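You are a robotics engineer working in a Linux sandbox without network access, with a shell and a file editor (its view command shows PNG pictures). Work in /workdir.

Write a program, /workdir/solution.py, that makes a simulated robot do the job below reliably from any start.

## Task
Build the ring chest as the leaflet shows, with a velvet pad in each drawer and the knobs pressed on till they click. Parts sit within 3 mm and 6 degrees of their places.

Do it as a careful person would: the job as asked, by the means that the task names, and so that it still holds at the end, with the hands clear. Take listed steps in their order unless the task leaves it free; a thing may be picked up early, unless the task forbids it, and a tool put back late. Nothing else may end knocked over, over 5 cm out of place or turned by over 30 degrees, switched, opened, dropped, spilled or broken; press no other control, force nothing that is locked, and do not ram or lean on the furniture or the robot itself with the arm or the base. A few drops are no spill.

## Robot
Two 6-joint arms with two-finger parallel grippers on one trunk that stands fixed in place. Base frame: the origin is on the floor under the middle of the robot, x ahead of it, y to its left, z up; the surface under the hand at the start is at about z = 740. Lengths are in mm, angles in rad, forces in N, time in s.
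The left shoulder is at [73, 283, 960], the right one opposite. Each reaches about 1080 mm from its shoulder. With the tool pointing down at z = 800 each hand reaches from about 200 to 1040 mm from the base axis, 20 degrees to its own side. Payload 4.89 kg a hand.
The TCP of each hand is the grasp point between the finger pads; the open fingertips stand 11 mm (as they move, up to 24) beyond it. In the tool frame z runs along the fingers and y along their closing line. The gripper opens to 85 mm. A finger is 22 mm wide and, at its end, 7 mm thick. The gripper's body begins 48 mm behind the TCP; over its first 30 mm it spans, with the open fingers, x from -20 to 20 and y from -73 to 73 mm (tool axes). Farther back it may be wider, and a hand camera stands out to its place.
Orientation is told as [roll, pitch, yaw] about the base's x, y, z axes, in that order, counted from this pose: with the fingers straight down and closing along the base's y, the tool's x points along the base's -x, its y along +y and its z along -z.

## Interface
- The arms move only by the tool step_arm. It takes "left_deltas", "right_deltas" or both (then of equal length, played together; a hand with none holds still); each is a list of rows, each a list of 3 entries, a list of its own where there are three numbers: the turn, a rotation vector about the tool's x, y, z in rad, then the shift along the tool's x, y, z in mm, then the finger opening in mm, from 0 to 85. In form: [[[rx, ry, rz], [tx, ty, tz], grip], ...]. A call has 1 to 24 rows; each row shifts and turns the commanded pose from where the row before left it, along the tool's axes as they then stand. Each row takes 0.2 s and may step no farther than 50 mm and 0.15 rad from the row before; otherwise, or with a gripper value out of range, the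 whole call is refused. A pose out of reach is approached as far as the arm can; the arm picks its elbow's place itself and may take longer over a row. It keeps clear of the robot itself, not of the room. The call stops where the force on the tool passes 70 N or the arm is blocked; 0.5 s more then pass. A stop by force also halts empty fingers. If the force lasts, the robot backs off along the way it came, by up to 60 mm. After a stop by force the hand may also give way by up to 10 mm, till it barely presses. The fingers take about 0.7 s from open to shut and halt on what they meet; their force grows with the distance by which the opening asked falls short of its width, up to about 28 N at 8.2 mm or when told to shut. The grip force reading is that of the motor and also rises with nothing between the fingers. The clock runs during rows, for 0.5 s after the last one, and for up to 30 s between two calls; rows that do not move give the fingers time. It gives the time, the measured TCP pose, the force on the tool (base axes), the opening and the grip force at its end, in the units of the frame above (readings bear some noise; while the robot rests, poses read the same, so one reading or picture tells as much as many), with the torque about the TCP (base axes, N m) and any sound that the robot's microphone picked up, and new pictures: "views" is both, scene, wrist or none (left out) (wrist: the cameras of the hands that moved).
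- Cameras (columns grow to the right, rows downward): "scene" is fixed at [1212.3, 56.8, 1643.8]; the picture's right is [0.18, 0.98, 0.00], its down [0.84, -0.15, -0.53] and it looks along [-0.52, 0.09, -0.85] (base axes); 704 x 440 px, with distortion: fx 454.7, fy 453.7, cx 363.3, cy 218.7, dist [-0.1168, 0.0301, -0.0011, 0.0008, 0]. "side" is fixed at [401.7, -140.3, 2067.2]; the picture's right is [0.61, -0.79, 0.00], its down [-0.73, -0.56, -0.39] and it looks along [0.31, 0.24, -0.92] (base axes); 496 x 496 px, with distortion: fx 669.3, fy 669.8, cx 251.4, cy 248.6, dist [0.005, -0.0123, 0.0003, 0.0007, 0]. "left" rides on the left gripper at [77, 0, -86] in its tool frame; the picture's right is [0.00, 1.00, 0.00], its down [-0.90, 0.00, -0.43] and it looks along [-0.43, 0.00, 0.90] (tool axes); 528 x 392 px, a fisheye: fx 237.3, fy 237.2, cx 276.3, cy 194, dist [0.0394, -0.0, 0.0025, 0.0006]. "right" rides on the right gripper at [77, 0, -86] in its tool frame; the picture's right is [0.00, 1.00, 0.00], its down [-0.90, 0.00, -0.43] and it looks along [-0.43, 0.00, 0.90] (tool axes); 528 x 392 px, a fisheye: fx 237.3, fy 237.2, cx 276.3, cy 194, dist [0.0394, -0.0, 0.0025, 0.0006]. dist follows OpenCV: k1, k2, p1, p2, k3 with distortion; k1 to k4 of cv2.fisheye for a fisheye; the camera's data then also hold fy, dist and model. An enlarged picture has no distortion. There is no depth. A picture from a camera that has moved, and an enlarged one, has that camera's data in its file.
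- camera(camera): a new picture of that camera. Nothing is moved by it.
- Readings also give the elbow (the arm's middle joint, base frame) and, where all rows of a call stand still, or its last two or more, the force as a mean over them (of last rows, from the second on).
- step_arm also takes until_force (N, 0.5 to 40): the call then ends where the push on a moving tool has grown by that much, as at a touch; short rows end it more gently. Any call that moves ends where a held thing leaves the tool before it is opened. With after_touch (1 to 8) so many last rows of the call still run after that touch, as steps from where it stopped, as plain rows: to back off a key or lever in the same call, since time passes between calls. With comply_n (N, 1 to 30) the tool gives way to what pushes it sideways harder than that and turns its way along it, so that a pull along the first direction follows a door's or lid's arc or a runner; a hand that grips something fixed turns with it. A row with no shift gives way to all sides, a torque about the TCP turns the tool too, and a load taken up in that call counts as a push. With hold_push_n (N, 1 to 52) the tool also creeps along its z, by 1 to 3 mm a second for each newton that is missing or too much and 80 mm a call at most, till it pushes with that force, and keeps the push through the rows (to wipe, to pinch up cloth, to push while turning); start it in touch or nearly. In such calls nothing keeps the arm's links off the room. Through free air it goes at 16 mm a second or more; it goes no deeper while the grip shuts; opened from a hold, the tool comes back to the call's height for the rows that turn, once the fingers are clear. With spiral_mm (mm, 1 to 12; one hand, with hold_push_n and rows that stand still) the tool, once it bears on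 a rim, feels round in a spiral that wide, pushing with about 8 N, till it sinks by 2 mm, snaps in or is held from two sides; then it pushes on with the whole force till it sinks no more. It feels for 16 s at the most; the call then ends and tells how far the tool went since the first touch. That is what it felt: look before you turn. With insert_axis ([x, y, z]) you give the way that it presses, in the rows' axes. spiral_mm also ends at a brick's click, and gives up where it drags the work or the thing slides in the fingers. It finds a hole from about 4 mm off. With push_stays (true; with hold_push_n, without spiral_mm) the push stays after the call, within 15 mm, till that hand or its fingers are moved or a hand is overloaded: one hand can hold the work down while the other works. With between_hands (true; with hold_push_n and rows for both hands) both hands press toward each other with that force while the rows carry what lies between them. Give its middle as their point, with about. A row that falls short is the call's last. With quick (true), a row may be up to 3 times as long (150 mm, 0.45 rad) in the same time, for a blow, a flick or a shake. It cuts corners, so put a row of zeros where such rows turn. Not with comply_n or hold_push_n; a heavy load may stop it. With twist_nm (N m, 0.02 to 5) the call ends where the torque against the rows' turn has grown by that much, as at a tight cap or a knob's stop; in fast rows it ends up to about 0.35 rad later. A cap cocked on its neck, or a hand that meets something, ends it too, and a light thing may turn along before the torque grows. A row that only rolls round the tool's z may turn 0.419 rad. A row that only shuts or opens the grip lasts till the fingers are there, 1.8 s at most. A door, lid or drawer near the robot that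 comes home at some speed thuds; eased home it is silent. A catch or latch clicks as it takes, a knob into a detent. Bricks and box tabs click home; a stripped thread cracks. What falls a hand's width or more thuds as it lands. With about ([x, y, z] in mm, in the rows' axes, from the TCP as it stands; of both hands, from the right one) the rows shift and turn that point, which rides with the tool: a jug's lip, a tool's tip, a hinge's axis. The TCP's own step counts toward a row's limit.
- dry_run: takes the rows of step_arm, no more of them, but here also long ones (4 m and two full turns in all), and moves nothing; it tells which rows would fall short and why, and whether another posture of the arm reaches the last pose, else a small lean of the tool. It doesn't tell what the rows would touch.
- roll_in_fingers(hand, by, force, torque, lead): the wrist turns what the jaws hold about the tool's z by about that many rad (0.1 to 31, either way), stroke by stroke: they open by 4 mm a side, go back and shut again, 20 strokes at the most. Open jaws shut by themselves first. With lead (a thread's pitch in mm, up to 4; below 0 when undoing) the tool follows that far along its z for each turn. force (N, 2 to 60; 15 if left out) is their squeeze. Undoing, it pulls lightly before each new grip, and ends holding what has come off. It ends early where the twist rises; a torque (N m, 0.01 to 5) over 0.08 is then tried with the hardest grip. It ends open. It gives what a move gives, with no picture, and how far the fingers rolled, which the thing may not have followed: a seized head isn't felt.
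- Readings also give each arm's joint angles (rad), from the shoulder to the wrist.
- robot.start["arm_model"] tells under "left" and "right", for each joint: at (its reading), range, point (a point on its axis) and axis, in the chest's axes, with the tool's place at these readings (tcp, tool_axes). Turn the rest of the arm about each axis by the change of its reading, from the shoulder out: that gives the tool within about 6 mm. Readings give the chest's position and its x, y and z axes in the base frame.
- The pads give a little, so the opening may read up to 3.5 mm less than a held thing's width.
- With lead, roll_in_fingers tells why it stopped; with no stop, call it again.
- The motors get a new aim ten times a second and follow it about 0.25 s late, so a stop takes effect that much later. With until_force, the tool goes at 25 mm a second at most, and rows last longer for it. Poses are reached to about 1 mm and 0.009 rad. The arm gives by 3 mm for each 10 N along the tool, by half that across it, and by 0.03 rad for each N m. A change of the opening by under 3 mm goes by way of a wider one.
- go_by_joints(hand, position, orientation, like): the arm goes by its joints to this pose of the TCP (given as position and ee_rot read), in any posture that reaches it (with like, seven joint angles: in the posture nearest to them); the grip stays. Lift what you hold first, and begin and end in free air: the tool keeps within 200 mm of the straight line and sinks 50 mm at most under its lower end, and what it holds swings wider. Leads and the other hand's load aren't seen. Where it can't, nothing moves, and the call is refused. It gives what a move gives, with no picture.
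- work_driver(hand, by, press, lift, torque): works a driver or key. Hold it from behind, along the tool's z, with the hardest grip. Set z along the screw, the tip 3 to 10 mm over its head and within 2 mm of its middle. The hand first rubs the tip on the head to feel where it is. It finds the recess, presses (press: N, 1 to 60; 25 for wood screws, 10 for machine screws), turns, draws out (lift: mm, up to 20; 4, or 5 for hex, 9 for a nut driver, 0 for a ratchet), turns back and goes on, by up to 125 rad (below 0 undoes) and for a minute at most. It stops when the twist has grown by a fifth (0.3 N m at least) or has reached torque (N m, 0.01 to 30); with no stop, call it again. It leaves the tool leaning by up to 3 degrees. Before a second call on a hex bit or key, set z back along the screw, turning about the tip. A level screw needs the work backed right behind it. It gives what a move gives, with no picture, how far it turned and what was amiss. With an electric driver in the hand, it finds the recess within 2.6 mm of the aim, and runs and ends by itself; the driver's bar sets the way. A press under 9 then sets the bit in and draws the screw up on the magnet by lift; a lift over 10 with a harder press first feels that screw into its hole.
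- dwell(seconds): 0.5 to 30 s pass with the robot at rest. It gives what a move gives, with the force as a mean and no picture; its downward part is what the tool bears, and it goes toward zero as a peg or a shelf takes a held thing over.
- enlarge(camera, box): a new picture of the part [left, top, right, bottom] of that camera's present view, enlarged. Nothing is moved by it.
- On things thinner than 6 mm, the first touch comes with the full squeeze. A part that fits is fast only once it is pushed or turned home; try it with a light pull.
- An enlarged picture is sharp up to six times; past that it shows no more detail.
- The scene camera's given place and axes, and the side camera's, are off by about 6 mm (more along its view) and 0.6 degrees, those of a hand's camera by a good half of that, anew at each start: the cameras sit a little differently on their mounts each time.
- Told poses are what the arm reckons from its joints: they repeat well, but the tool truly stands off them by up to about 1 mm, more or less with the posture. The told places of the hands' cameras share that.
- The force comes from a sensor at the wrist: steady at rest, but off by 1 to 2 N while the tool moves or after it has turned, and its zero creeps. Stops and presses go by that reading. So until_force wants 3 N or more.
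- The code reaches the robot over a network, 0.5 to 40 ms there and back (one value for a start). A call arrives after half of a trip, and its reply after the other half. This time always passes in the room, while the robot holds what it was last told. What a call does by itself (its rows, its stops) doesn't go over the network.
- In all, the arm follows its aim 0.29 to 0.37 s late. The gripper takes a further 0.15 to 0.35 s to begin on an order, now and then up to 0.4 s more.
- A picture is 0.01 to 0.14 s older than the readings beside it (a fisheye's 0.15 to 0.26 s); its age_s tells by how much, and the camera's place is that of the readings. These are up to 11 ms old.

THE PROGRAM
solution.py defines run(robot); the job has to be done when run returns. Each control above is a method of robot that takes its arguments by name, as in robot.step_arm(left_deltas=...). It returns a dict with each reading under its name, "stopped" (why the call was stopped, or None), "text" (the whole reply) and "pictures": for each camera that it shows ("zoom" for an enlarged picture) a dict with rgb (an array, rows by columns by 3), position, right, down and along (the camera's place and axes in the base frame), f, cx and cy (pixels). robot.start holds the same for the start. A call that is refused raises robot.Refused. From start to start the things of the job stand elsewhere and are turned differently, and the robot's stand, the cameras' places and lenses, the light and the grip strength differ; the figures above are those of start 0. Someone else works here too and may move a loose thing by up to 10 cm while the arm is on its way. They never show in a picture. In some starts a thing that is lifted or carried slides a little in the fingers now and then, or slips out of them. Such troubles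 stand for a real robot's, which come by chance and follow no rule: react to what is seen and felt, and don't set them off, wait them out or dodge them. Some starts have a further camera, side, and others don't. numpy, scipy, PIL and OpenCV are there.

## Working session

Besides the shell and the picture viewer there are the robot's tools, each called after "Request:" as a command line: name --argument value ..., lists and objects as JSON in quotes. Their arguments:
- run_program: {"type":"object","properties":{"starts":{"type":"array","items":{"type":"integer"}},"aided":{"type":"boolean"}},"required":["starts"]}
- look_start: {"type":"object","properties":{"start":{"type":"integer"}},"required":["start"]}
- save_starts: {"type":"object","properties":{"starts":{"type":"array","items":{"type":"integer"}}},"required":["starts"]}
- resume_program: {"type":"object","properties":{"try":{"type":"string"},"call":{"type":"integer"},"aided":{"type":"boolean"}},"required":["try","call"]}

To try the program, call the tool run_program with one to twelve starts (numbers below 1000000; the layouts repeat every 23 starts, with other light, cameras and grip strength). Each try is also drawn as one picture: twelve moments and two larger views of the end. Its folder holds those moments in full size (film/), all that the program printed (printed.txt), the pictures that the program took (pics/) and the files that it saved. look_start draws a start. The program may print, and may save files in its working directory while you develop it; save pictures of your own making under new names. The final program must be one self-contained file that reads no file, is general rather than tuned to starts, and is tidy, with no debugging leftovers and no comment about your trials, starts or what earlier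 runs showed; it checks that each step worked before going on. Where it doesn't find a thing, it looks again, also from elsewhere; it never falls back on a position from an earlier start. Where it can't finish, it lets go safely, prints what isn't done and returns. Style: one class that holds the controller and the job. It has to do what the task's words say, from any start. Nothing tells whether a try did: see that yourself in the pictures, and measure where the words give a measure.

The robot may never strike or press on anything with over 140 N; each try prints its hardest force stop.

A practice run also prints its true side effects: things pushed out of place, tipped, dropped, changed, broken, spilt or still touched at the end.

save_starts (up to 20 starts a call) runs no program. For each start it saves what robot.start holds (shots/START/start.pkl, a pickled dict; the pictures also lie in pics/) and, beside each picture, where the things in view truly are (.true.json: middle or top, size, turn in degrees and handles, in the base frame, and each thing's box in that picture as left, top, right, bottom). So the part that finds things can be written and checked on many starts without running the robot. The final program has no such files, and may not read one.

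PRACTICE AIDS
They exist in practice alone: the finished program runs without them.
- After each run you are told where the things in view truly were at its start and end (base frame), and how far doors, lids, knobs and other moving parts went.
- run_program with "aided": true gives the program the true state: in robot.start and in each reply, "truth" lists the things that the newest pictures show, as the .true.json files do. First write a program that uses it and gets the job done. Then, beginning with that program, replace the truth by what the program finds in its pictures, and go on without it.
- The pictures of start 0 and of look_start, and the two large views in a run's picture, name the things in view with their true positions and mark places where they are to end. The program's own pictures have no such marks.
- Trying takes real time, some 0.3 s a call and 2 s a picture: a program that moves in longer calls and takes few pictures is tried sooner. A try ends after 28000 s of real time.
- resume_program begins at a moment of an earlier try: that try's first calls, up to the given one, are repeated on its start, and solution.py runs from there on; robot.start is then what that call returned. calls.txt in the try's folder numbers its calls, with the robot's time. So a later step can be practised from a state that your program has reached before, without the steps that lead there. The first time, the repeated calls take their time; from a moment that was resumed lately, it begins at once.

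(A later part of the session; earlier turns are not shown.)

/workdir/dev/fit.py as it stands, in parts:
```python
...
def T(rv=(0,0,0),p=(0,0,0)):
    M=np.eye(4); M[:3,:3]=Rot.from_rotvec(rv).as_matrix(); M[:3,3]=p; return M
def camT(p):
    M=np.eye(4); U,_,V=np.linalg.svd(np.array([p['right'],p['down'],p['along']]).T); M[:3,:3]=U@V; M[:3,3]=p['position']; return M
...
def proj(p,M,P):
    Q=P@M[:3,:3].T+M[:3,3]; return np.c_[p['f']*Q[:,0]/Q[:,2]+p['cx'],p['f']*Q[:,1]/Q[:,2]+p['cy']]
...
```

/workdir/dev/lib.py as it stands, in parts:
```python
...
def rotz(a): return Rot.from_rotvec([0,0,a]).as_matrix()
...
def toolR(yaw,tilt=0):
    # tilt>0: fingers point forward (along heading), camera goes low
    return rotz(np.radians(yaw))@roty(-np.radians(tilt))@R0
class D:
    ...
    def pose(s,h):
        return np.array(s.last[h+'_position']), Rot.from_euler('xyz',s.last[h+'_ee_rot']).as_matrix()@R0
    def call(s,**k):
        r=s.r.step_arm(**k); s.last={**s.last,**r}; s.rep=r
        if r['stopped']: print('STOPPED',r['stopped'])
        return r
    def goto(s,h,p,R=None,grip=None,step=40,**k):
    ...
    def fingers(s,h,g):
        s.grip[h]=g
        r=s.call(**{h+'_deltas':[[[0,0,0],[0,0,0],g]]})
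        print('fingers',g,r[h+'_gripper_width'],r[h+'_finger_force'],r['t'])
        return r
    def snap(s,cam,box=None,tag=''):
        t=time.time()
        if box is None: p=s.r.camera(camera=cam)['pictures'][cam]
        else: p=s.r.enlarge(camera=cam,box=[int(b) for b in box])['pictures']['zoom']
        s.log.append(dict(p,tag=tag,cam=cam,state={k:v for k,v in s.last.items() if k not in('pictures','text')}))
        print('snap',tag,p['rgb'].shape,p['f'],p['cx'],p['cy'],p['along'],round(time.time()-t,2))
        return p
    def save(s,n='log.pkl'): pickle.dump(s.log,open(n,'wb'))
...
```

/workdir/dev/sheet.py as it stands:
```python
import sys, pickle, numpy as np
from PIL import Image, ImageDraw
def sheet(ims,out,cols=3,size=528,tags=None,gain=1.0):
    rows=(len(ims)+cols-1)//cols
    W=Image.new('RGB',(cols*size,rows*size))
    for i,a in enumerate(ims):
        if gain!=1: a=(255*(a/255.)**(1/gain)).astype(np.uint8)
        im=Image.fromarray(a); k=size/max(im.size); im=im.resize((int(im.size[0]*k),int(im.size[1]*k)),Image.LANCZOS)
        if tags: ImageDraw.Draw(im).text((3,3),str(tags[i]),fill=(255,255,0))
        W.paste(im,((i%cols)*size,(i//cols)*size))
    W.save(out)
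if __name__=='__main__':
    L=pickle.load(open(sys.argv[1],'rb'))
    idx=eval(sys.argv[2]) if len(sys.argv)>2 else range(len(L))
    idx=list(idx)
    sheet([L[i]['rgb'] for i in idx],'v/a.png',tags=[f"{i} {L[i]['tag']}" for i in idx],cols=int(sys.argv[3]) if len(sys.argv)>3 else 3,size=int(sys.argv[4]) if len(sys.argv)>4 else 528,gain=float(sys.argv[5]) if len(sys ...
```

```bash
cd /workdir; cat runs/007_start6/printed.txt | head -32
```

```text
first [-1.1  0.2  0.5] [-2.  5. -2.] [0.021, 0.703, 0.0, 1.585, 2.609, 1.693, 0.347]
still [-1.   0.2  0.2] [-0.  1. -1.] [0.021, 0.703, 0.0, 1.587, 2.616, 1.693, 0.347]
back[0, 0, 4] [-0.8  0.   0.1] [-0.  1. -1.] [0.021, 0.703, 0.0, 1.587, 2.616, 1.693, 0.347]
back[0, 0, 4] [-0.9  0.1 -0.1] [-0.  1. -1.] [0.021, 0.703, 0.0, 1.587, 2.616, 1.693, 0.347]
back[0, 0, 4] [-0.8  0.1  0.1] [-0.  1. -1.] [0.021, 0.703, 0.0, 1.587, 2.616, 1.693, 0.347]
back[4, 0, 0] [-0.1  0.2  0. ] [-0.  1. -1.] [0.021, 0.705, 0.0, 1.585, 2.616, 1.693, 0.347]
back[4, 0, 0] [-0.2  0.2 -0.1] [-0.  1. -1.] [0.021, 0.705, 0.0, 1.585, 2.616, 1.693, 0.347]
back[4, 0, 0] [-0.7  0.  -0.2] [-0.  1. -1.] [0.021, 0.705, 0.0, 1.587, 2.616, 1.693, 0.347]
back[0, 4, 0] [-0.7  0.1  0. ] [-0.  1. -1.] [0.021, 0.703, 0.0, 1.587, 2.616, 1.693, 0.347]
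back[0, 4, 0] [-0.7  0.1  0. ] [-0.  1. -1.] [0.021, 0.703, 0.0, 1.587, 2.616, 1.693, 0.347]
back[0, 4, 0] [-0.6  0.2  0. ] [-0.  1. -1.] [0.021, 0.703, 0.0, 1.587, 2.616, 1.693, 0.347]
back[-4, 0, 0] [-0.6 -0.1 -0.1] [-0.  1. -1.] [0.021, 0.703, 0.0, 1.587, 2.615, 1.693, 0.347]
back[-4, 0, 0] [-0.8  0.   0.1] [-0.  1. -1.] [0.021, 0.703, 0.0, 1.587, 2.615, 1.693, 0.347]
back[-4, 0, 0] [-0.8  0.1  0.1] [-0.  1. -1.] [0.021, 0.703, 0.0, 1.587, 2.615, 1.693, 0.347]
back[0, 0, 30] [-0.8  0.   0. ] [-0.  1. -1.] [0.021, 0.703, 0.0, 1.585, 2.615, 1.693, 0.347]
back[0, 0, 30] [-0.6 -0.1 -0.3] [-0.  1. -1.] [0.021, 0.703, 0.0, 1.587, 2.615, 1.693, 0.347]
back[0, 0, 30] [-0.5  0.   0. ] [-0.  1. -1.] [0.021, 0.705, 0.0, 1.585, 2.616, 1.693, 0.347]
backyaw [-0.6  0.  -0.2] [-1.  2. -2.] [0.021, 0.705, 0.0, 1.587, 2.616, 1.693, 0.347]
backyaw [-0.6  0.  -0.2] [-1.  2. -2.] [0.021, 0.705, 0.0, 1.587, 2.616, 1.693, 0.349]
backyaw [-0.5  0.  -0.1] [-1.  2. -2.] [0.021, 0.705, 0.0, 1.587, 2.616, 1.693, 0.349]
backall [-0.5  0.   0. ] [-0.  0. -0.] [0.021, 0.705, 0.0, 1.587, 2.618, 1.695, 0.349]
backall [-0.7 -0.1 -0.3] [-1.  2. -0.] [0.021, 0.705, 0.0, 1.587, 2.618, 1.695, 0.351]
backall [-0.4  0.3  0.4] [-2.  1. -1.] [0.021, 0.703, 0.0, 1.587, 2.616, 1.693, 0.349]
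creep y [-0.5  0.3  0.4] [-2.  1. -1.] [0.021, 0.703, 0.0, 1.587, 2.616, 1.693, 0.349]
creep y [-0.5   0.05  0.4 ] [-2.  1. -1.] [0.021, 0.703, 0.0, 1.587, 2.616, 1.693, 0.349]
creep y [-0.5 -0.2  0.4] [-2.  1. -1.] [0.021, 0.703, 0.0, 1.587, 2.616, 1.693, 0.349]
creep y [-0.5  -0.45  0.4 ] [-2.  1. -1.] [0.021, 0.703, 0.0, 1.587, 2.616, 1.693, 0.349]
creep y [0.  0.  0.5] [-2.  1. -1.] [0.019, 0.705, 0.0, 1.585, 2.615, 1.693, 0.349]
creep y [ 0.   -0.25  0.4 ] [-2.  1. -1.] [0.019, 0.705, 0.0, 1.585, 2.615, 1.693, 0.349]
creep y [ 0.  -0.5  0.5] [-2.  1. -1.] [0.019, 0.705, 0.0, 1.585, 2.615, 1.693, 0.349]
creep y [ 0.   -0.65  0.5 ] [-2.  1. -1.] [0.019, 0.705, 0.0, 1.585, 2.615, 1.693, 0.349]
creep y [-1.  -0.7  0.5] [-2.  1. -1.] [0.019, 0.703, 0.0, 1.588, 2.618, 1.693, 0.347]
```

```bash
cd /workdir; cat > dev/e5.py <<'E'
def run(robot):
    d=D(robot); h='left'
    S=robot.start['pictures']['scene']
    def sc(p,half,tag):
        q=np.array(p)-S['position']; x,y,z=q@S['right'],q@S['down'],q@S['along']
        u,v=S['f']*x/z+S['cx'],S['f']*y/z+S['cy']; w=S['f']*half/z
        d.snap('scene',[u-w*1.4,v-w,u+w*1.4,v+w],tag)
    d.goto(h,[900,280,1020],toolR(-10,90)); sc([800,290,1020],140,'front85')
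    d.fingers(h,15); sc([800,290,1020],140,'front15')
    Rr=toolR(-10,90)@rotz(np.pi/2)
    d.goto(h,[900,280,1020],Rr); sc([800,290,1020],140,'side15')
    Rr=toolR(-10,90)@rotz(np.pi*.92)
    d.goto(h,[900,280,1020],Rr); sc([800,290,1020],140,'back15')
    d.save()
E
cat dev/lib.py dev/e5.py > solution.py
```

```text
(no output)
```

Request:
run_program --starts '[6]'

```text
start 6: the program ran to its end; ended at 11 s after 8 calls; force stops 0; side effects: none; picture: runs/008_start6/film.png
truly, at the start (base frame, mm): ring chest case middle [923.0, 65.0, 796.0], turned -107.0 degrees; ring drawer middle [716.0, 213.0, 755.0], turned -85.0 degrees; velvet ring pad middle [739.0, -22.0, 751.0], turned 57.0 degrees; ring drawer middle [906.0, 442.0, 755.0], turned -83.0 degrees; velvet ring pad middle [898.0, -140.0, 751.0], turned 108.0 degrees; ring drawer middle [926.0, 245.0, 755.0], turned -115.0 degrees; velvet ring pad middle [816.0, -256.0, 751.0], turned 167.0 degrees; brass drawer knob middle [815.0, -102.0, 748.0], turned 134.0 degrees; brass drawer knob middle [860.0, -24.0, 748.0], turned 105.0 degrees; brass drawer knob middle [826.0, -38.0, 748.0], turned -175.0 degrees
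truly, at the end (base frame, mm): ring chest case middle [923.0, 65.0, 796.0], turned -107.0 degrees; ring drawer middle [716.0, 213.0, 755.0], turned -85.0 degrees; velvet ring pad middle [739.0, -22.0, 751.0], turned 57.0 degrees; ring drawer middle [906.0, 442.0, 755.0], turned -83.0 degrees; velvet ring pad middle [898.0, -140.0, 751.0], turned 108.0 degrees; ring drawer middle [926.0, 245.0, 755.0], turned -115.0 degrees; velvet ring pad middle [816.0, -256.0, 751.0], turned 167.0 degrees; brass drawer knob middle [815.0, -102.0, 748.0], turned 134.0 degrees; brass drawer knob middle [860.0, -24.0, 748.0], turned 105.0 degrees; brass drawer knob middle [826.0, -38.0, 748.0], turned -175.0 degrees; leaflet middle [1193.0, 159.0, 873.0], turned -98.0 degrees
goto left [ 900.  280. 1020.] err [-0.5  0.  -0.3] [0.0009 0.0047 0.0035] t 3.1 F [0.7, -0.2, 2.0] w 85.2
snap front85 (442, 704, 3) 1203.0 654.1 50.6 [ 0.1735 -0.1209 -0.9774] 1.34
fingers 15 15.2 0.1 5.1
snap front15 (442, 704, 3) 1203.0 654.1 50.6 [ 0.1735 -0.1209 -0.9774] 1.23
goto left [ 900.  280. 1020.] err [-0.6  0.2  0.2] [-0.0004 -0.0022  0.0003] t 8.2 F [1.7, -0.1, 5.5] w 15.2
snap side15 (442, 704, 3) 1203.0 654.1 50.6 [ 0.1735 -0.1209 -0.9774] 1.03
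goto left [ 900.  280. 1020.] err [ 0.3  0.2 -0.3] [-0.0028  0.004  -0.0043] t 10.9 F [1.2, 1.2, 6.1] w 15.2
snap back15 (442, 704, 3) 1203.0 654.1 50.6 [ 0.1735 -0.1209 -0.9774] 1.33
```

```bash
cd /workdir; cat > dev/grip.py <<'E'
import sys; sys.path.insert(0,'dev')
from fit import *; import pickle
from sheet import sheet
L=pickle.load(open('runs/008_start6/log.pkl','rb'))
ims=[]
for p,ax in zip(L,(1,1,0,1)):
    st=p['state']; R=Rot.from_euler('xyz',st['left_ee_rot']).as_matrix()@np.diag([-1.,1,-1]); t=np.array(st['left_position'])
    zz,aa=np.meshgrid(np.arange(-260,40,.4),np.arange(-130,130,.4))
    P=np.zeros(zz.shape+(3,)); P[...,2]=zz; P[...,ax]=aa
    uv=proj(p,np.linalg.inv(camT(p)),P.reshape(-1,3)@R.T+t).reshape(zz.shape+(2,)).astype(np.float32)
    im=cv2.remap((255*(p['rgb']/255.)**.55).astype(np.uint8),uv[...,0],uv[...,1],cv2.INTER_LINEAR)
    for z in range(-260,40,20):
        for a in range(-120,130,20): cv2.circle(im,(int((z+260)/.4),int((a+130)/.4)),2 if z%100 or a%100 else 4,(255,0,0),-1)
    ims.append(im); print(R.T@(p['position']-t))
sheet(ims,'v/a.png',2,750,[p['tag'] for p in L])
E
python3 dev/grip.py
```

```text
[-798.75896264 -153.29458721 -241.20404046]
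[-799.64451658 -153.33027703 -237.10996024]
[-154.26840086  799.91976665 -234.98256834]
[ 734.08080341  351.89377101 -239.69065062]
```

View /workdir/v/a.png

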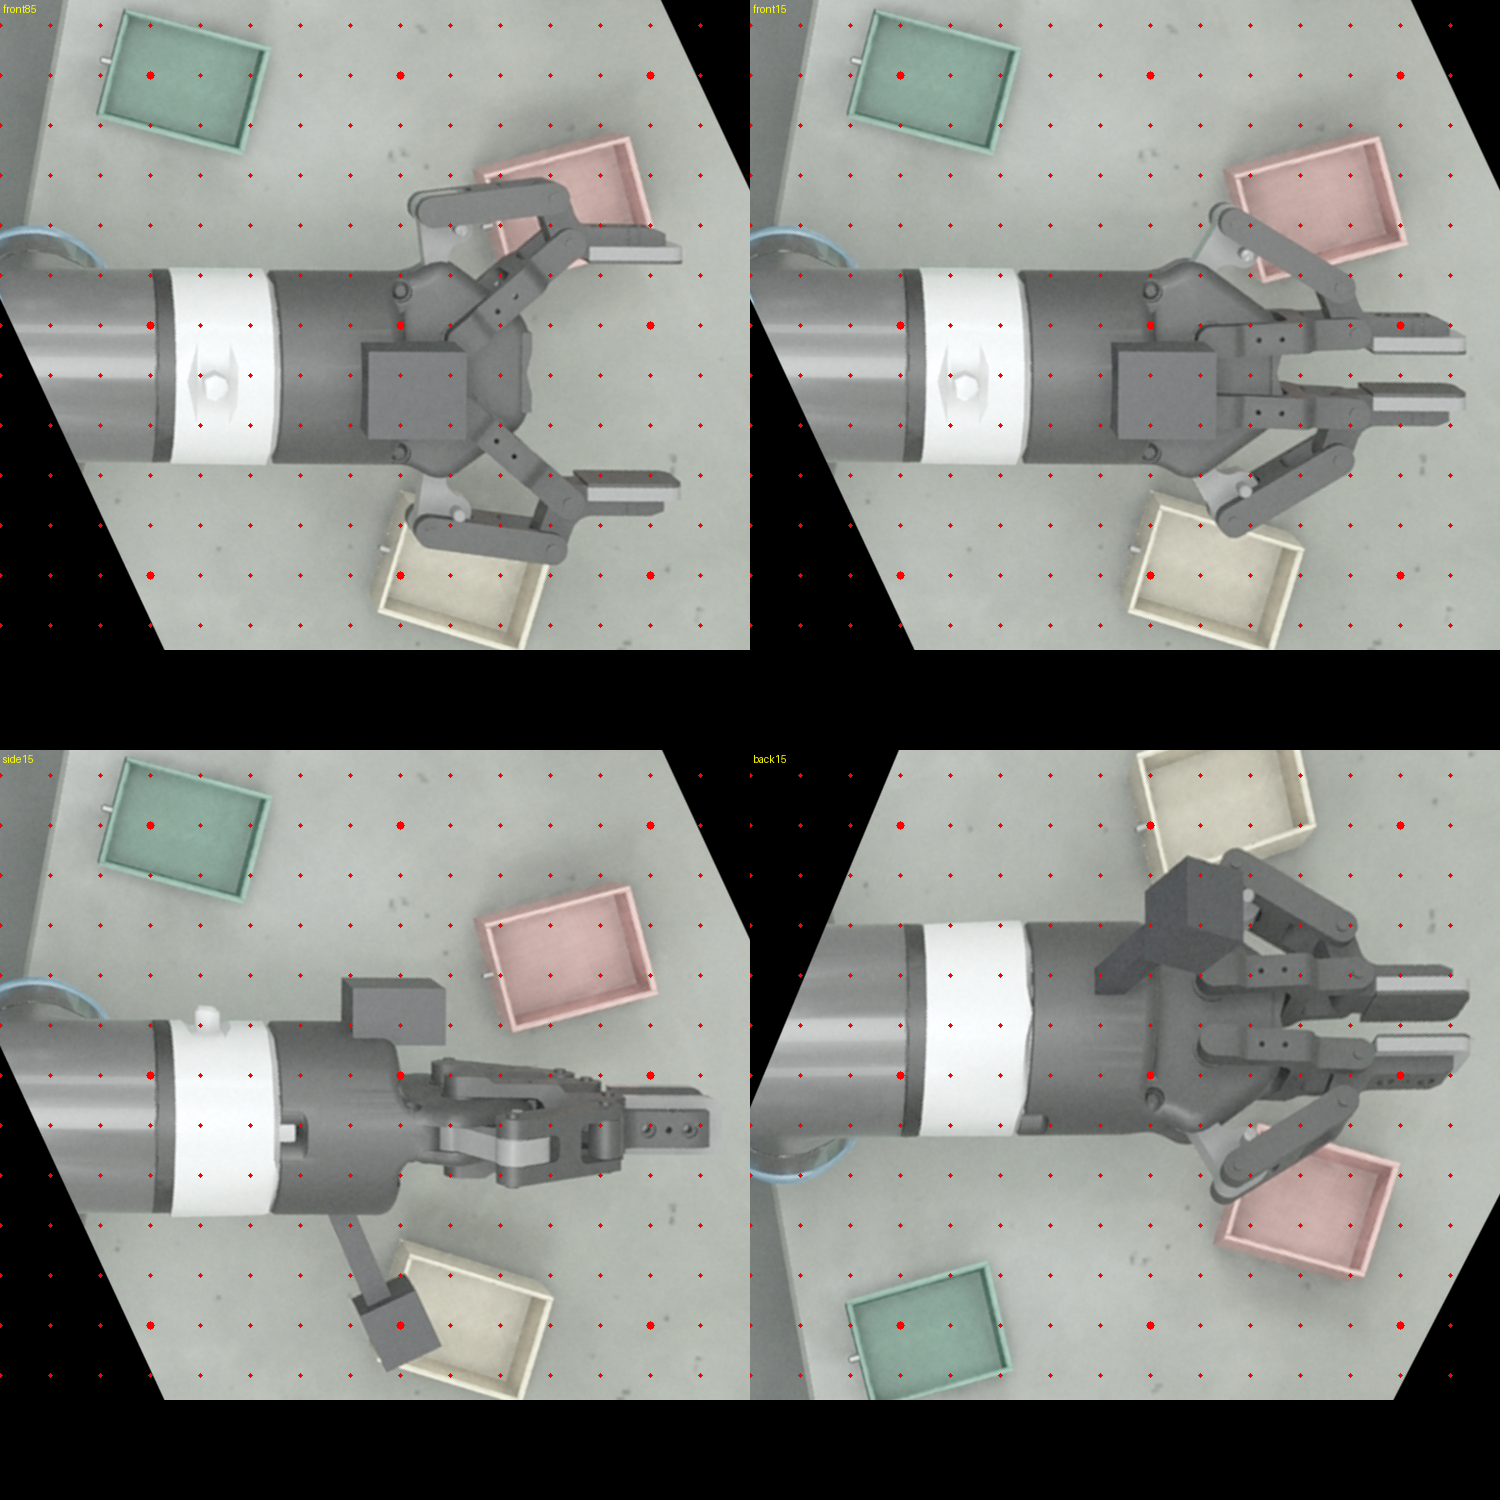

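```bash
cd /workdir; cat > dev/e6.py <<'E'
def run(robot):
    d=D(robot)
    def both(yl,yr):
        rows={}
        for h,y in(('left',yl),('right',yr)):
            p0,Ra=d.pose(h); R=toolR(0,8); p=np.array([810,y,1030.]); n=10
            rv=Rot.from_matrix(Ra.T@R).as_rotvec(); Rc=Ra; rows[h+'_deltas']=[]
            for i in range(n):
                rows[h+'_deltas'].append([(rv/n).tolist(),(Rc.T@(p-p0)/n).tolist(),85]); Rc=Rc@Rot.from_rotvec(rv/n).as_matrix()
            rows[h+'_deltas']+=[[[0,0,0],[0,0,0],85]]*2
        d.call(**rows)
    box=[276-190,5,276+190,290]
    both(400,-50); d.snap('left',box,'l400'); d.snap('right',box,'r-50')
    both(170,-280); d.snap('left',box,'l170'); d.snap('right',box,'r-280')
    d.save()
E
cat dev/lib.py dev/e6.py | sed 's/^        print(.snap/        0 and print('"'"'snap/' > solution.py
```

```text
(no output)
```

Request:
run_program --starts '[0,1,2,3,4,5,6,7,8,9,10,11]'

```text
start 0: the program ran to its end; ended at 6 s after 6 calls; force stops 0; side effects: none; picture: runs/009_start0/film.png
truly, at the start (base frame, mm): ring chest case middle [856.0, 200.0, 796.0], turned -97.0 degrees; ring drawer middle [874.0, 354.0, 755.0], turned -123.0 degrees; velvet ring pad middle [788.0, -19.0, 751.0], turned -13.0 degrees; ring drawer middle [713.0, 536.0, 755.0], turned -85.0 degrees; velvet ring pad middle [676.0, 221.0, 751.0], turned 135.0 degrees; ring drawer middle [834.0, 479.0, 755.0], turned -97.0 degrees; velvet ring pad middle [966.0, -77.0, 751.0], turned 90.0 degrees; brass drawer knob middle [707.0, 299.0, 748.0], turned 171.0 degrees; brass drawer knob middle [881.0, 52.0, 748.0], turned 122.0 degrees; brass drawer knob middle [834.0, 111.0, 748.0], turned 30.0 degrees
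truly, at the end (base frame, mm): ring chest case middle [856.0, 200.0, 796.0], turned -97.0 degrees; ring drawer middle [874.0, 354.0, 755.0], turned -123.0 degrees; velvet ring pad middle [788.0, -19.0, 751.0], turned -13.0 degrees; ring drawer middle [713.0, 536.0, 755.0], turned -85.0 degrees; velvet ring pad middle [676.0, 221.0, 751.0], turned 135.0 degrees; ring drawer middle [834.0, 479.0, 755.0], turned -97.0 degrees; velvet ring pad middle [966.0, -77.0, 751.0], turned 90.0 degrees; brass drawer knob middle [707.0, 299.0, 748.0], turned 171.0 degrees; brass drawer knob middle [881.0, 52.0, 748.0], turned 122.0 degrees; brass drawer knob middle [834.0, 111.0, 748.0], turned 30.0 degrees; leaflet middle [1104.0, 225.0, 873.0], turned -94.0 degrees

start 1: the program ran to its end; ended at 6 s after 6 calls; force stops 0; side effects: none; picture: runs/009_start1/film.png
truly, at the start (base frame, mm): ring chest case middle [892.0, 157.0, 796.0], turned -70.0 degrees; ring drawer middle [720.0, 341.0, 755.0], turned -98.0 degrees; velvet ring pad middle [739.0, -205.0, 751.0], turned -67.0 degrees; ring drawer middle [854.0, 477.0, 755.0], turned -72.0 degrees; velvet ring pad middle [715.0, 98.0, 751.0], turned 60.0 degrees; ring drawer middle [905.0, 275.0, 755.0], turned -120.0 degrees; velvet ring pad middle [854.0, -140.0, 751.0], turned 60.0 degrees; brass drawer knob middle [791.0, 174.0, 748.0], turned 42.0 degrees; brass drawer knob middle [788.0, 8.0, 748.0], turned -64.0 degrees; brass drawer knob middle [709.0, -22.0, 748.0], turned 53.0 degrees
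truly, at the end (base frame, mm): ring chest case middle [892.0, 157.0, 796.0], turned -70.0 degrees; ring drawer middle [720.0, 341.0, 755.0], turned -98.0 degrees; velvet ring pad middle [739.0, -205.0, 751.0], turned -67.0 degrees; ring drawer middle [854.0, 477.0, 755.0], turned -72.0 degrees; velvet ring pad middle [715.0, 98.0, 751.0], turned 60.0 degrees; ring drawer middle [905.0, 275.0, 755.0], turned -120.0 degrees; velvet ring pad middle [854.0, -140.0, 751.0], turned 60.0 degrees; brass drawer knob middle [791.0, 174.0, 748.0], turned 42.0 degrees; brass drawer knob middle [788.0, 8.0, 748.0], turned -64.0 degrees; brass drawer knob middle [709.0, -22.0, 748.0], turned 53.0 degrees; leaflet middle [1129.0, 176.0, 873.0], turned -79.0 degrees

start 2: the program ran to its end; ended at 6 s after 6 calls; force stops 0; side effects: none; picture: runs/009_start2/film.png
truly, at the start (base frame, mm): ring chest case middle [929.0, 216.0, 796.0], turned -96.0 degrees; ring drawer middle [815.0, 280.0, 755.0], turned -85.0 degrees; velvet ring pad middle [714.0, 169.0, 751.0], turned -27.0 degrees; ring drawer middle [700.0, 293.0, 755.0], turned -58.0 degrees; velvet ring pad middle [723.0, -234.0, 751.0], turned -34.0 degrees; ring drawer middle [948.0, 381.0, 755.0], turned -115.0 degrees; velvet ring pad middle [864.0, 7.0, 751.0], turned 136.0 degrees; brass drawer knob middle [779.0, 135.0, 748.0], turned -170.0 degrees; brass drawer knob middle [935.0, -174.0, 748.0], turned -36.0 degrees; brass drawer knob middle [792.0, 15.0, 748.0], turned -152.0 degrees
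truly, at the end (base frame, mm): ring chest case middle [929.0, 216.0, 796.0], turned -96.0 degrees; ring drawer middle [815.0, 280.0, 755.0], turned -85.0 degrees; velvet ring pad middle [714.0, 169.0, 751.0], turned -27.0 degrees; ring drawer middle [700.0, 293.0, 755.0], turned -58.0 degrees; velvet ring pad middle [723.0, -234.0, 751.0], turned -34.0 degrees; ring drawer middle [948.0, 381.0, 755.0], turned -115.0 degrees; velvet ring pad middle [864.0, 7.0, 751.0], turned 136.0 degrees; brass drawer knob middle [779.0, 135.0, 748.0], turned -170.0 degrees; brass drawer knob middle [935.0, -174.0, 748.0], turned -36.0 degrees; brass drawer knob middle [792.0, 15.0, 748.0], turned -152.0 degrees; leaflet middle [1138.0, 270.0, 873.0], turned -97.0 degrees

start 3: the program ran to its end; ended at 6 s after 6 calls; force stops 0; side effects: none; picture: runs/009_start3/film.png
truly, at the start (base frame, mm): ring chest case middle [801.0, 233.0, 796.0], turned 138.0 degrees; ring drawer middle [696.0, 355.0, 755.0], turned -108.0 degrees; velvet ring pad middle [954.0, -62.0, 751.0], turned -88.0 degrees; ring drawer middle [731.0, 449.0, 755.0], turned -93.0 degrees; velvet ring pad middle [761.0, 65.0, 751.0], turned 133.0 degrees; ring drawer middle [846.0, 401.0, 755.0], turned -113.0 degrees; velvet ring pad middle [796.0, -159.0, 751.0], turned -95.0 degrees; brass drawer knob middle [893.0, 192.0, 748.0], turned 62.0 degrees; brass drawer knob middle [699.0, -122.0, 748.0], turned -64.0 degrees; brass drawer knob middle [683.0, 19.0, 748.0], turned -179.0 degrees
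truly, at the end (base frame, mm): ring chest case middle [801.0, 233.0, 796.0], turned 138.0 degrees; ring drawer middle [696.0, 355.0, 755.0], turned -108.0 degrees; velvet ring pad middle [954.0, -62.0, 751.0], turned -88.0 degrees; ring drawer middle [731.0, 449.0, 755.0], turned -93.0 degrees; velvet ring pad middle [761.0, 65.0, 751.0], turned 133.0 degrees; ring drawer middle [846.0, 401.0, 755.0], turned -113.0 degrees; velvet ring pad middle [796.0, -159.0, 751.0], turned -95.0 degrees; brass drawer knob middle [893.0, 192.0, 748.0], turned 62.0 degrees; brass drawer knob middle [699.0, -122.0, 748.0], turned -64.0 degrees; brass drawer knob middle [683.0, 19.0, 748.0], turned -179.0 degrees; leaflet middle [1140.0, 242.0, 873.0], turned -96.0 degrees

start 4: the program ran to its end; ended at 6 s after 6 calls; force stops 0; side effects: none; picture: runs/009_start4/film.png
truly, at the start (base frame, mm): ring chest case middle [880.0, 252.0, 796.0], turned 135.0 degrees; ring drawer middle [738.0, 330.0, 755.0], turned -81.0 degrees; velvet ring pad middle [750.0, 40.0, 751.0], turned -119.0 degrees; ring drawer middle [864.0, 474.0, 755.0], turned -87.0 degrees; velvet ring pad middle [940.0, -288.0, 751.0], turned -91.0 degrees; ring drawer middle [892.0, 388.0, 755.0], turned -99.0 degrees; velvet ring pad middle [699.0, -115.0, 751.0], turned -78.0 degrees; brass drawer knob middle [631.0, 118.0, 748.0], turned -117.0 degrees; brass drawer knob middle [831.0, -98.0, 748.0], turned 136.0 degrees; brass drawer knob middle [876.0, 71.0, 748.0], turned -84.0 degrees
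truly, at the end (base frame, mm): ring chest case middle [880.0, 252.0, 796.0], turned 135.0 degrees; ring drawer middle [738.0, 330.0, 755.0], turned -81.0 degrees; velvet ring pad middle [750.0, 40.0, 751.0], turned -119.0 degrees; ring drawer middle [864.0, 474.0, 755.0], turned -87.0 degrees; velvet ring pad middle [940.0, -288.0, 751.0], turned -91.0 degrees; ring drawer middle [892.0, 388.0, 755.0], turned -99.0 degrees; velvet ring pad middle [699.0, -115.0, 751.0], turned -78.0 degrees; brass drawer knob middle [631.0, 118.0, 748.0], turned -117.0 degrees; brass drawer knob middle [831.0, -98.0, 748.0], turned 136.0 degrees; brass drawer knob middle [876.0, 71.0, 748.0], turned -84.0 degrees; leaflet middle [1081.0, 113.0, 873.0], turned -83.0 degrees

start 5: the program ran to its end; ended at 6 s after 6 calls; force stops 0; side effects: none; picture: runs/009_start5/film.png
truly, at the start (base frame, mm): ring chest case middle [861.0, 72.0, 796.0], turned 20.0 degrees; ring drawer middle [672.0, 80.0, 755.0], turned -84.0 degrees; velvet ring pad middle [909.0, -326.0, 751.0], turned 107.0 degrees; ring drawer middle [681.0, 283.0, 755.0], turned -118.0 degrees; velvet ring pad middle [990.0, 53.0, 751.0], turned -167.0 degrees; ring drawer middle [881.0, 301.0, 755.0], turned -95.0 degrees; velvet ring pad middle [785.0, -61.0, 751.0], turned 4.0 degrees; brass drawer knob middle [850.0, -226.0, 748.0], turned 154.0 degrees; brass drawer knob middle [906.0, -210.0, 748.0], turned -54.0 degrees; brass drawer knob middle [966.0, -386.0, 748.0], turned 110.0 degrees
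truly, at the end (base frame, mm): ring chest case middle [861.0, 72.0, 796.0], turned 20.0 degrees; ring drawer middle [672.0, 80.0, 755.0], turned -84.0 degrees; velvet ring pad middle [909.0, -326.0, 751.0], turned 107.0 degrees; ring drawer middle [681.0, 283.0, 755.0], turned -118.0 degrees; velvet ring pad middle [990.0, 53.0, 751.0], turned -167.0 degrees; ring drawer middle [881.0, 301.0, 755.0], turned -95.0 degrees; velvet ring pad middle [785.0, -61.0, 751.0], turned 4.0 degrees; brass drawer knob middle [850.0, -226.0, 748.0], turned 154.0 degrees; brass drawer knob middle [906.0, -210.0, 748.0], turned -54.0 degrees; brass drawer knob middle [966.0, -386.0, 748.0], turned 110.0 degrees; leaflet middle [1158.0, -26.0, 873.0], turned -89.0 degrees

start 6: the program ran to its end; ended at 6 s after 6 calls; force stops 0; side effects: none; picture: runs/009_start6/film.png
truly, at the start (base frame, mm): ring chest case middle [923.0, 65.0, 796.0], turned -107.0 degrees; ring drawer middle [716.0, 213.0, 755.0], turned -85.0 degrees; velvet ring pad middle [739.0, -22.0, 751.0], turned 57.0 degrees; ring drawer middle [906.0, 442.0, 755.0], turned -83.0 degrees; velvet ring pad middle [898.0, -140.0, 751.0], turned 108.0 degrees; ring drawer middle [926.0, 245.0, 755.0], turned -115.0 degrees; velvet ring pad middle [816.0, -256.0, 751.0], turned 167.0 degrees; brass drawer knob middle [815.0, -102.0, 748.0], turned 134.0 degrees; brass drawer knob middle [860.0, -24.0, 748.0], turned 105.0 degrees; brass drawer knob middle [826.0, -38.0, 748.0], turned -175.0 degrees
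truly, at the end (base frame, mm): ring chest case middle [923.0, 65.0, 796.0], turned -107.0 degrees; ring drawer middle [716.0, 213.0, 755.0], turned -85.0 degrees; velvet ring pad middle [739.0, -22.0, 751.0], turned 57.0 degrees; ring drawer middle [906.0, 442.0, 755.0], turned -83.0 degrees; velvet ring pad middle [898.0, -140.0, 751.0], turned 108.0 degrees; ring drawer middle [926.0, 245.0, 755.0], turned -115.0 degrees; velvet ring pad middle [816.0, -256.0, 751.0], turned 167.0 degrees; brass drawer knob middle [815.0, -102.0, 748.0], turned 134.0 degrees; brass drawer knob middle [860.0, -24.0, 748.0], turned 105.0 degrees; brass drawer knob middle [826.0, -38.0, 748.0], turned -175.0 degrees; leaflet middle [1193.0, 159.0, 873.0], turned -98.0 degrees

start 7: the program ran to its end; ended at 6 s after 6 calls; force stops 0; side effects: none; picture: runs/009_start7/film.png
truly, at the start (base frame, mm): ring chest case middle [855.0, 250.0, 796.0], turned 87.0 degrees; ring drawer middle [692.0, 293.0, 755.0], turned -97.0 degrees; velvet ring pad middle [890.0, 79.0, 751.0], turned 65.0 degrees; ring drawer middle [766.0, 399.0, 755.0], turned -101.0 degrees; velvet ring pad middle [827.0, -27.0, 751.0], turned 16.0 degrees; ring drawer middle [980.0, 433.0, 755.0], turned -117.0 degrees; velvet ring pad middle [690.0, 131.0, 751.0], turned 130.0 degrees; brass drawer knob middle [971.0, 281.0, 748.0], turned -154.0 degrees; brass drawer knob middle [754.0, -70.0, 748.0], turned 106.0 degrees; brass drawer knob middle [851.0, -167.0, 748.0], turned 51.0 degrees
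truly, at the end (base frame, mm): ring chest case middle [855.0, 250.0, 796.0], turned 87.0 degrees; ring drawer middle [692.0, 293.0, 755.0], turned -97.0 degrees; velvet ring pad middle [890.0, 79.0, 751.0], turned 65.0 degrees; ring drawer middle [766.0, 399.0, 755.0], turned -101.0 degrees; velvet ring pad middle [827.0, -27.0, 751.0], turned 16.0 degrees; ring drawer middle [980.0, 433.0, 755.0], turned -117.0 degrees; velvet ring pad middle [690.0, 131.0, 751.0], turned 130.0 degrees; brass drawer knob middle [971.0, 281.0, 748.0], turned -154.0 degrees; brass drawer knob middle [754.0, -70.0, 748.0], turned 106.0 degrees; brass drawer knob middle [851.0, -167.0, 748.0], turned 51.0 degrees; leaflet middle [1120.0, 145.0, 873.0], turned -90.0 degrees

start 8: the program ran to its end; ended at 6 s after 6 calls; force stops 0; side effects: none; picture: runs/009_start8/film.png
truly, at the start (base frame, mm): ring chest case middle [790.0, 179.0, 796.0], turned -117.0 degrees; ring drawer middle [728.0, 328.0, 755.0], turned -96.0 degrees; velvet ring pad middle [702.0, -166.0, 751.0], turned -12.0 degrees; ring drawer middle [701.0, 441.0, 755.0], turned -70.0 degrees; velvet ring pad middle [850.0, -167.0, 751.0], turned -95.0 degrees; ring drawer middle [941.0, 288.0, 755.0], turned -98.0 degrees; velvet ring pad middle [887.0, 32.0, 751.0], turned -76.0 degrees; brass drawer knob middle [878.0, 221.0, 748.0], turned 27.0 degrees; brass drawer knob middle [632.0, -45.0, 748.0], turned 92.0 degrees; brass drawer knob middle [903.0, 163.0, 748.0], turned 83.0 degrees
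truly, at the end (base frame, mm): ring chest case middle [790.0, 179.0, 796.0], turned -117.0 degrees; ring drawer middle [728.0, 328.0, 755.0], turned -96.0 degrees; velvet ring pad middle [702.0, -166.0, 751.0], turned -12.0 degrees; ring drawer middle [701.0, 441.0, 755.0], turned -70.0 degrees; velvet ring pad middle [850.0, -167.0, 751.0], turned -95.0 degrees; ring drawer middle [941.0, 288.0, 755.0], turned -98.0 degrees; velvet ring pad middle [887.0, 32.0, 751.0], turned -76.0 degrees; brass drawer knob middle [878.0, 221.0, 748.0], turned 27.0 degrees; brass drawer knob middle [632.0, -45.0, 748.0], turned 92.0 degrees; brass drawer knob middle [903.0, 163.0, 748.0], turned 83.0 degrees; leaflet middle [1140.0, 142.0, 873.0], turned -93.0 degrees

start 9: the program ran to its end; ended at 6 s after 6 calls; force stops 0; side effects: none; picture: runs/009_start9/film.png
truly, at the start (base frame, mm): ring chest case middle [832.0, 144.0, 796.0], turned -67.0 degrees; ring drawer middle [689.0, 171.0, 755.0], turned -97.0 degrees; velvet ring pad middle [693.0, -34.0, 751.0], turned -29.0 degrees; ring drawer middle [778.0, 414.0, 755.0], turned -114.0 degrees; velvet ring pad middle [822.0, -124.0, 751.0], turned 60.0 degrees; ring drawer middle [891.0, 274.0, 755.0], turned -92.0 degrees; velvet ring pad middle [791.0, -40.0, 751.0], turned -86.0 degrees; brass drawer knob middle [832.0, 23.0, 748.0], turned -138.0 degrees; brass drawer knob middle [738.0, 87.0, 748.0], turned -73.0 degrees; brass drawer knob middle [816.0, -248.0, 748.0], turned -17.0 degrees
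truly, at the end (base frame, mm): ring chest case middle [832.0, 144.0, 796.0], turned -67.0 degrees; ring drawer middle [689.0, 171.0, 755.0], turned -97.0 degrees; velvet ring pad middle [693.0, -34.0, 751.0], turned -29.0 degrees; ring drawer middle [778.0, 414.0, 755.0], turned -114.0 degrees; velvet ring pad middle [822.0, -124.0, 751.0], turned 60.0 degrees; ring drawer middle [891.0, 274.0, 755.0], turned -92.0 degrees; velvet ring pad middle [791.0, -40.0, 751.0], turned -86.0 degrees; brass drawer knob middle [832.0, 23.0, 748.0], turned -138.0 degrees; brass drawer knob middle [738.0, 87.0, 748.0], turned -73.0 degrees; brass drawer knob middle [816.0, -248.0, 748.0], turned -17.0 degrees; leaflet middle [1158.0, 128.0, 873.0], turned -84.0 degrees

start 10: the program ran to its end; ended at 6 s after 6 calls; force stops 0; side effects: none; picture: runs/009_start10/film.png
truly, at the start (base frame, mm): ring chest case middle [809.0, -191.0, 796.0], turned -163.0 degrees; ring drawer middle [682.0, 114.0, 755.0], turned -100.0 degrees; velvet ring pad middle [921.0, -253.0, 751.0], turned 173.0 degrees; ring drawer middle [818.0, 364.0, 755.0], turned -98.0 degrees; velvet ring pad middle [671.0, -227.0, 751.0], turned -75.0 degrees; ring drawer middle [942.0, 279.0, 755.0], turned -94.0 degrees; velvet ring pad middle [898.0, -33.0, 751.0], turned 86.0 degrees; brass drawer knob middle [757.0, 141.0, 748.0], turned 132.0 degrees; brass drawer knob middle [761.0, -40.0, 748.0], turned 54.0 degrees; brass drawer knob middle [932.0, -102.0, 748.0], turned -174.0 degrees
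truly, at the end (base frame, mm): ring chest case middle [809.0, -191.0, 796.0], turned -163.0 degrees; ring drawer middle [682.0, 114.0, 755.0], turned -100.0 degrees; velvet ring pad middle [921.0, -253.0, 751.0], turned 173.0 degrees; ring drawer middle [818.0, 364.0, 755.0], turned -98.0 degrees; velvet ring pad middle [671.0, -227.0, 751.0], turned -75.0 degrees; ring drawer middle [942.0, 279.0, 755.0], turned -94.0 degrees; velvet ring pad middle [898.0, -33.0, 751.0], turned 86.0 degrees; brass drawer knob middle [757.0, 141.0, 748.0], turned 132.0 degrees; brass drawer knob middle [761.0, -40.0, 748.0], turned 54.0 degrees; brass drawer knob middle [932.0, -102.0, 748.0], turned -174.0 degrees; leaflet middle [1124.0, 15.0, 873.0], turned -90.0 degrees

start 11: the program ran to its end; ended at 6 s after 6 calls; force stops 0; side effects: none; picture: runs/009_start11/film.png
truly, at the start (base frame, mm): ring chest case middle [897.0, 23.0, 796.0], turned 49.0 degrees; ring drawer middle [683.0, 300.0, 755.0], turned -121.0 degrees; velvet ring pad middle [903.0, 184.0, 751.0], turned -39.0 degrees; ring drawer middle [698.0, 415.0, 755.0], turned -87.0 degrees; velvet ring pad middle [930.0, -155.0, 751.0], turned -149.0 degrees; ring drawer middle [878.0, 379.0, 755.0], turned -83.0 degrees; velvet ring pad middle [809.0, -113.0, 751.0], turned 179.0 degrees; brass drawer knob middle [771.0, 96.0, 748.0], turned -69.0 degrees; brass drawer knob middle [770.0, 12.0, 748.0], turned -118.0 degrees; brass drawer knob middle [734.0, -78.0, 748.0], turned 89.0 degrees
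truly, at the end (base frame, mm): ring chest case middle [897.0, 23.0, 796.0], turned 49.0 degrees; ring drawer middle [683.0, 300.0, 755.0], turned -121.0 degrees; velvet ring pad middle [903.0, 184.0, 751.0], turned -39.0 degrees; ring drawer middle [698.0, 415.0, 755.0], turned -87.0 degrees; velvet ring pad middle [930.0, -155.0, 751.0], turned -149.0 degrees; ring drawer middle [878.0, 379.0, 755.0], turned -83.0 degrees; velvet ring pad middle [809.0, -113.0, 751.0], turned 179.0 degrees; brass drawer knob middle [771.0, 96.0, 748.0], turned -69.0 degrees; brass drawer knob middle [770.0, 12.0, 748.0], turned -118.0 degrees; brass drawer knob middle [734.0, -78.0, 748.0], turned 89.0 degrees; leaflet middle [1112.0, 256.0, 873.0], turned -88.0 degrees
```

```bash
cd /workdir; python3 - <<'E'
import sys; sys.path.insert(0,'dev')
import pickle
from sheet import sheet
ims=[];tg=[]
for s in (0,4,5):
    L=pickle.load(open(f'runs/009_start{s}/log.pkl','rb'))
    for i in (0,2,1,3): ims.append(L[i]['rgb']); tg.append(f"{s} {L[i]['tag']}")
print(L[0]['f'],L[0]['cx'],L[0]['cy'])
sheet(ims,'v/a.png',4,400,tg)
E
```

```text
201.3 264.5 341.5
```

View /workdir/v/a.png

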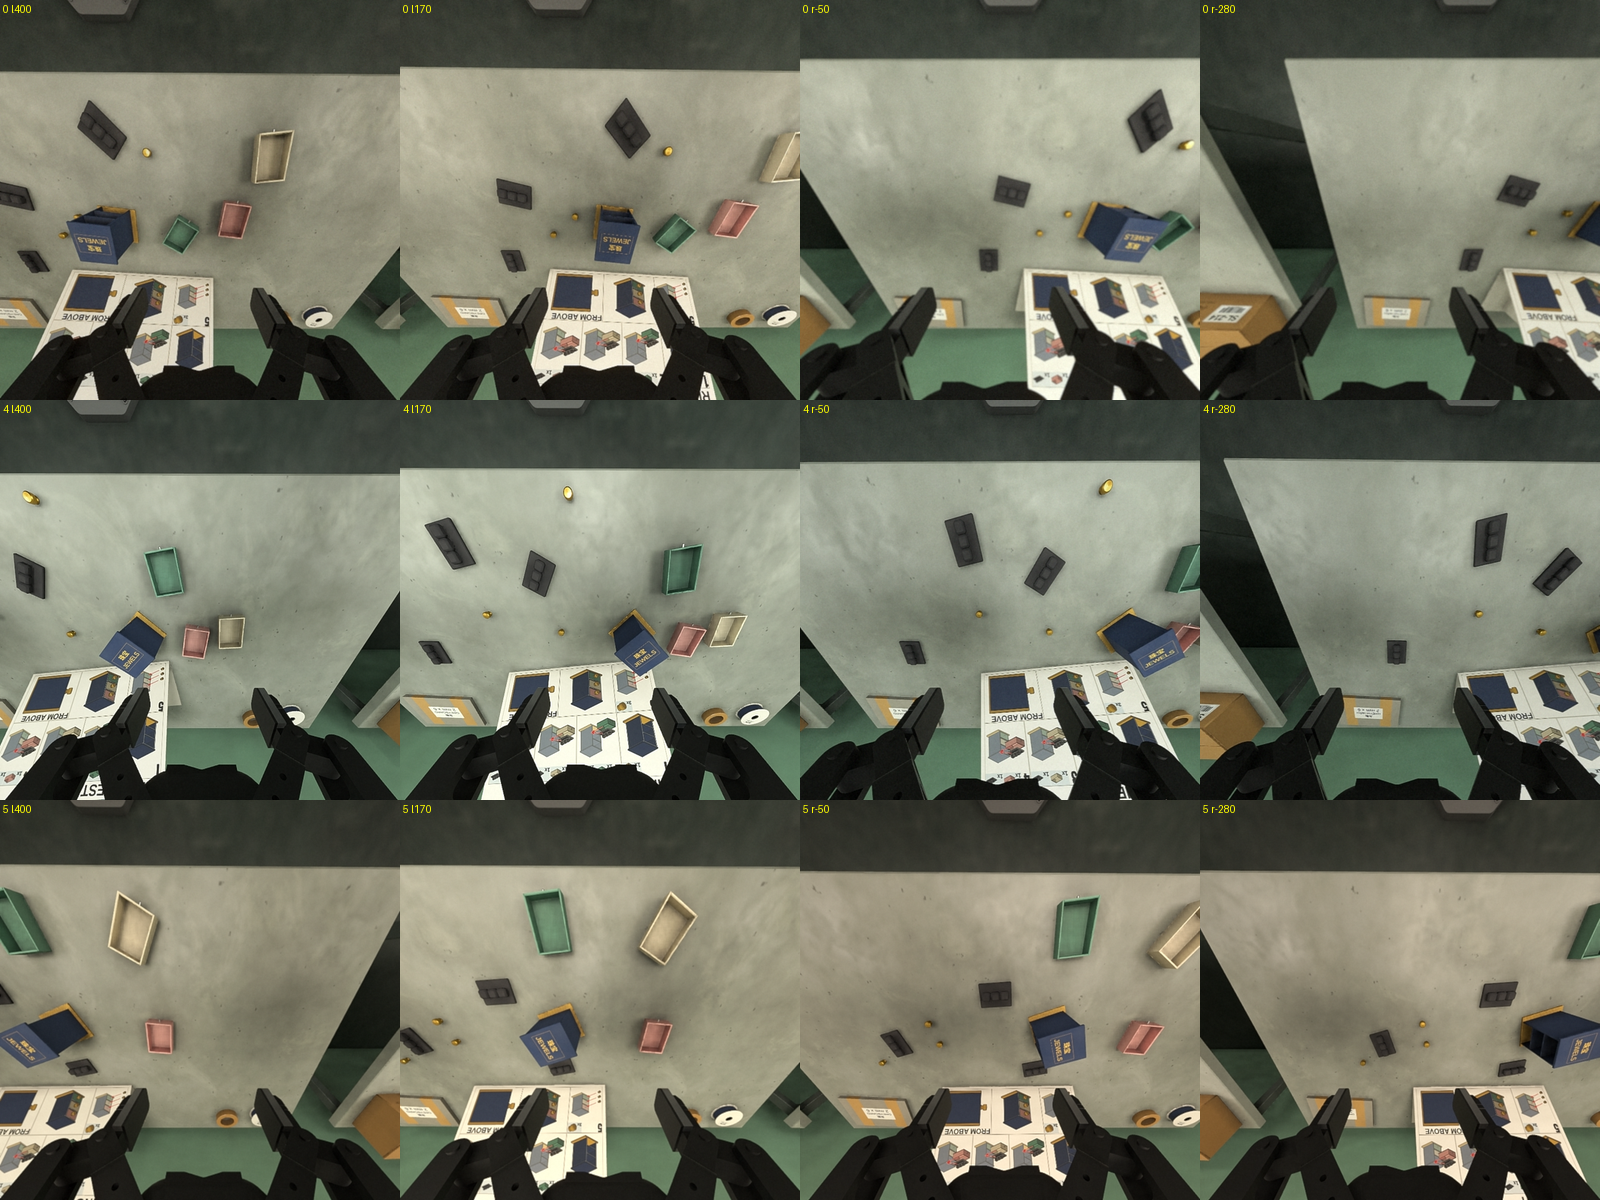

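```bash
cd /workdir; cat > dev/col.py <<'E'
import sys; sys.path.insert(0,'dev')
from fit import *; import pickle, json, glob
import matplotlib; matplotlib.use('Agg'); import matplotlib.pyplot as plt
def truth(s):
    th={}
    for f in glob.glob(f'shots/{s%23}/pics/*.true.json'):
        for t in json.load(open(f))['things']: th[(t['name'],tuple(t['centre']))]=t
    return list(th.values())
if __name__=='__main__':
  fig,ax=plt.subplots(1,2,figsize=(15,7)); D={}
  for s in range(12):
    for p in pickle.load(open(f'runs/009_start{s}/log.pkl','rb')):
        Mi=np.linalg.inv(camT(p)); rgb=cv2.GaussianBlur(p['rgb'].astype(np.float32),(0,0),.8)+4
        y=p['position'][1]
        G=np.array([[x,y+dy,740] for x in range(650,990,6) for dy in range(-200,200,6)]); uv=proj(p,Mi,G).round().astype(int); k=((uv>=0)&(uv<528)).all(1); uv=uv[k]
        c=rgb[uv[:,1],uv[:,0]]; tab=np.median(c,0); N=np.log(rgb/tab)
        F=np.dstack([N[...,0]-N[...,1],N[...,2]-N[...,1],N.mean(2)])
        D.setdefault('table',[]).append(F[uv[::40,1],uv[::40,0]])
        print(tab.round(),end=' ')
        for t in truth(s):
            if abs(t['centre'][1]-y)>200: continue
            sz={'ring chest case':(33,38,111),'ring drawer':(28,38,30),'velvet ring pad':(24,34,7),'brass drawer knob':(4,4,14)}[t['name']]
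            P=np.array([[a*sz[0],b*sz[1],z] for a in(-1,1) for b in(-1,1) for z in(3,sz[2])])
            M=Mi@T((0,0,np.radians(t['yaw'])),(*t['centre'][:2],740)); m=np.zeros((528,528),np.uint8)
            cv2.fillConvexPoly(m,cv2.convexHull(proj(p,M,P).round().astype(np.int32)),1)
            if 'knob' not in t['name']: m=cv2.erode(m,np.ones((5,5)))
            f=F[m>0]
            if len(f): D.setdefault(t['name'],[]).append(f[np.random.randint(len(f),size=25)])
  for k,v in D.items():
    v=np.vstack(v); ax[0].plot(v[:,0],v[:,1],'.',ms=2,label=k); ax[1].plot(v[:,0]-v[:,1],v[:,2],'.',ms=2)
  ax[0].legend(); ax[0].grid(); ax[1].grid(); ax[0].set_xlim(-.7,.7); ax[0].set_ylim(-1.3,.8); plt.tight_layout(); plt.savefig('v/a.png',dpi=90)
E
python3 dev/col.py
```

```text
Traceback (most recent call last):
  File "/workdir/dev/col.py", line 3, in <module>
    import matplotlib; matplotlib.use('Agg'); import matplotlib.pyplot as plt
    ^^^^^^^^^^^^^^^^^
ModuleNotFoundError: No module named 'matplotlib'
```

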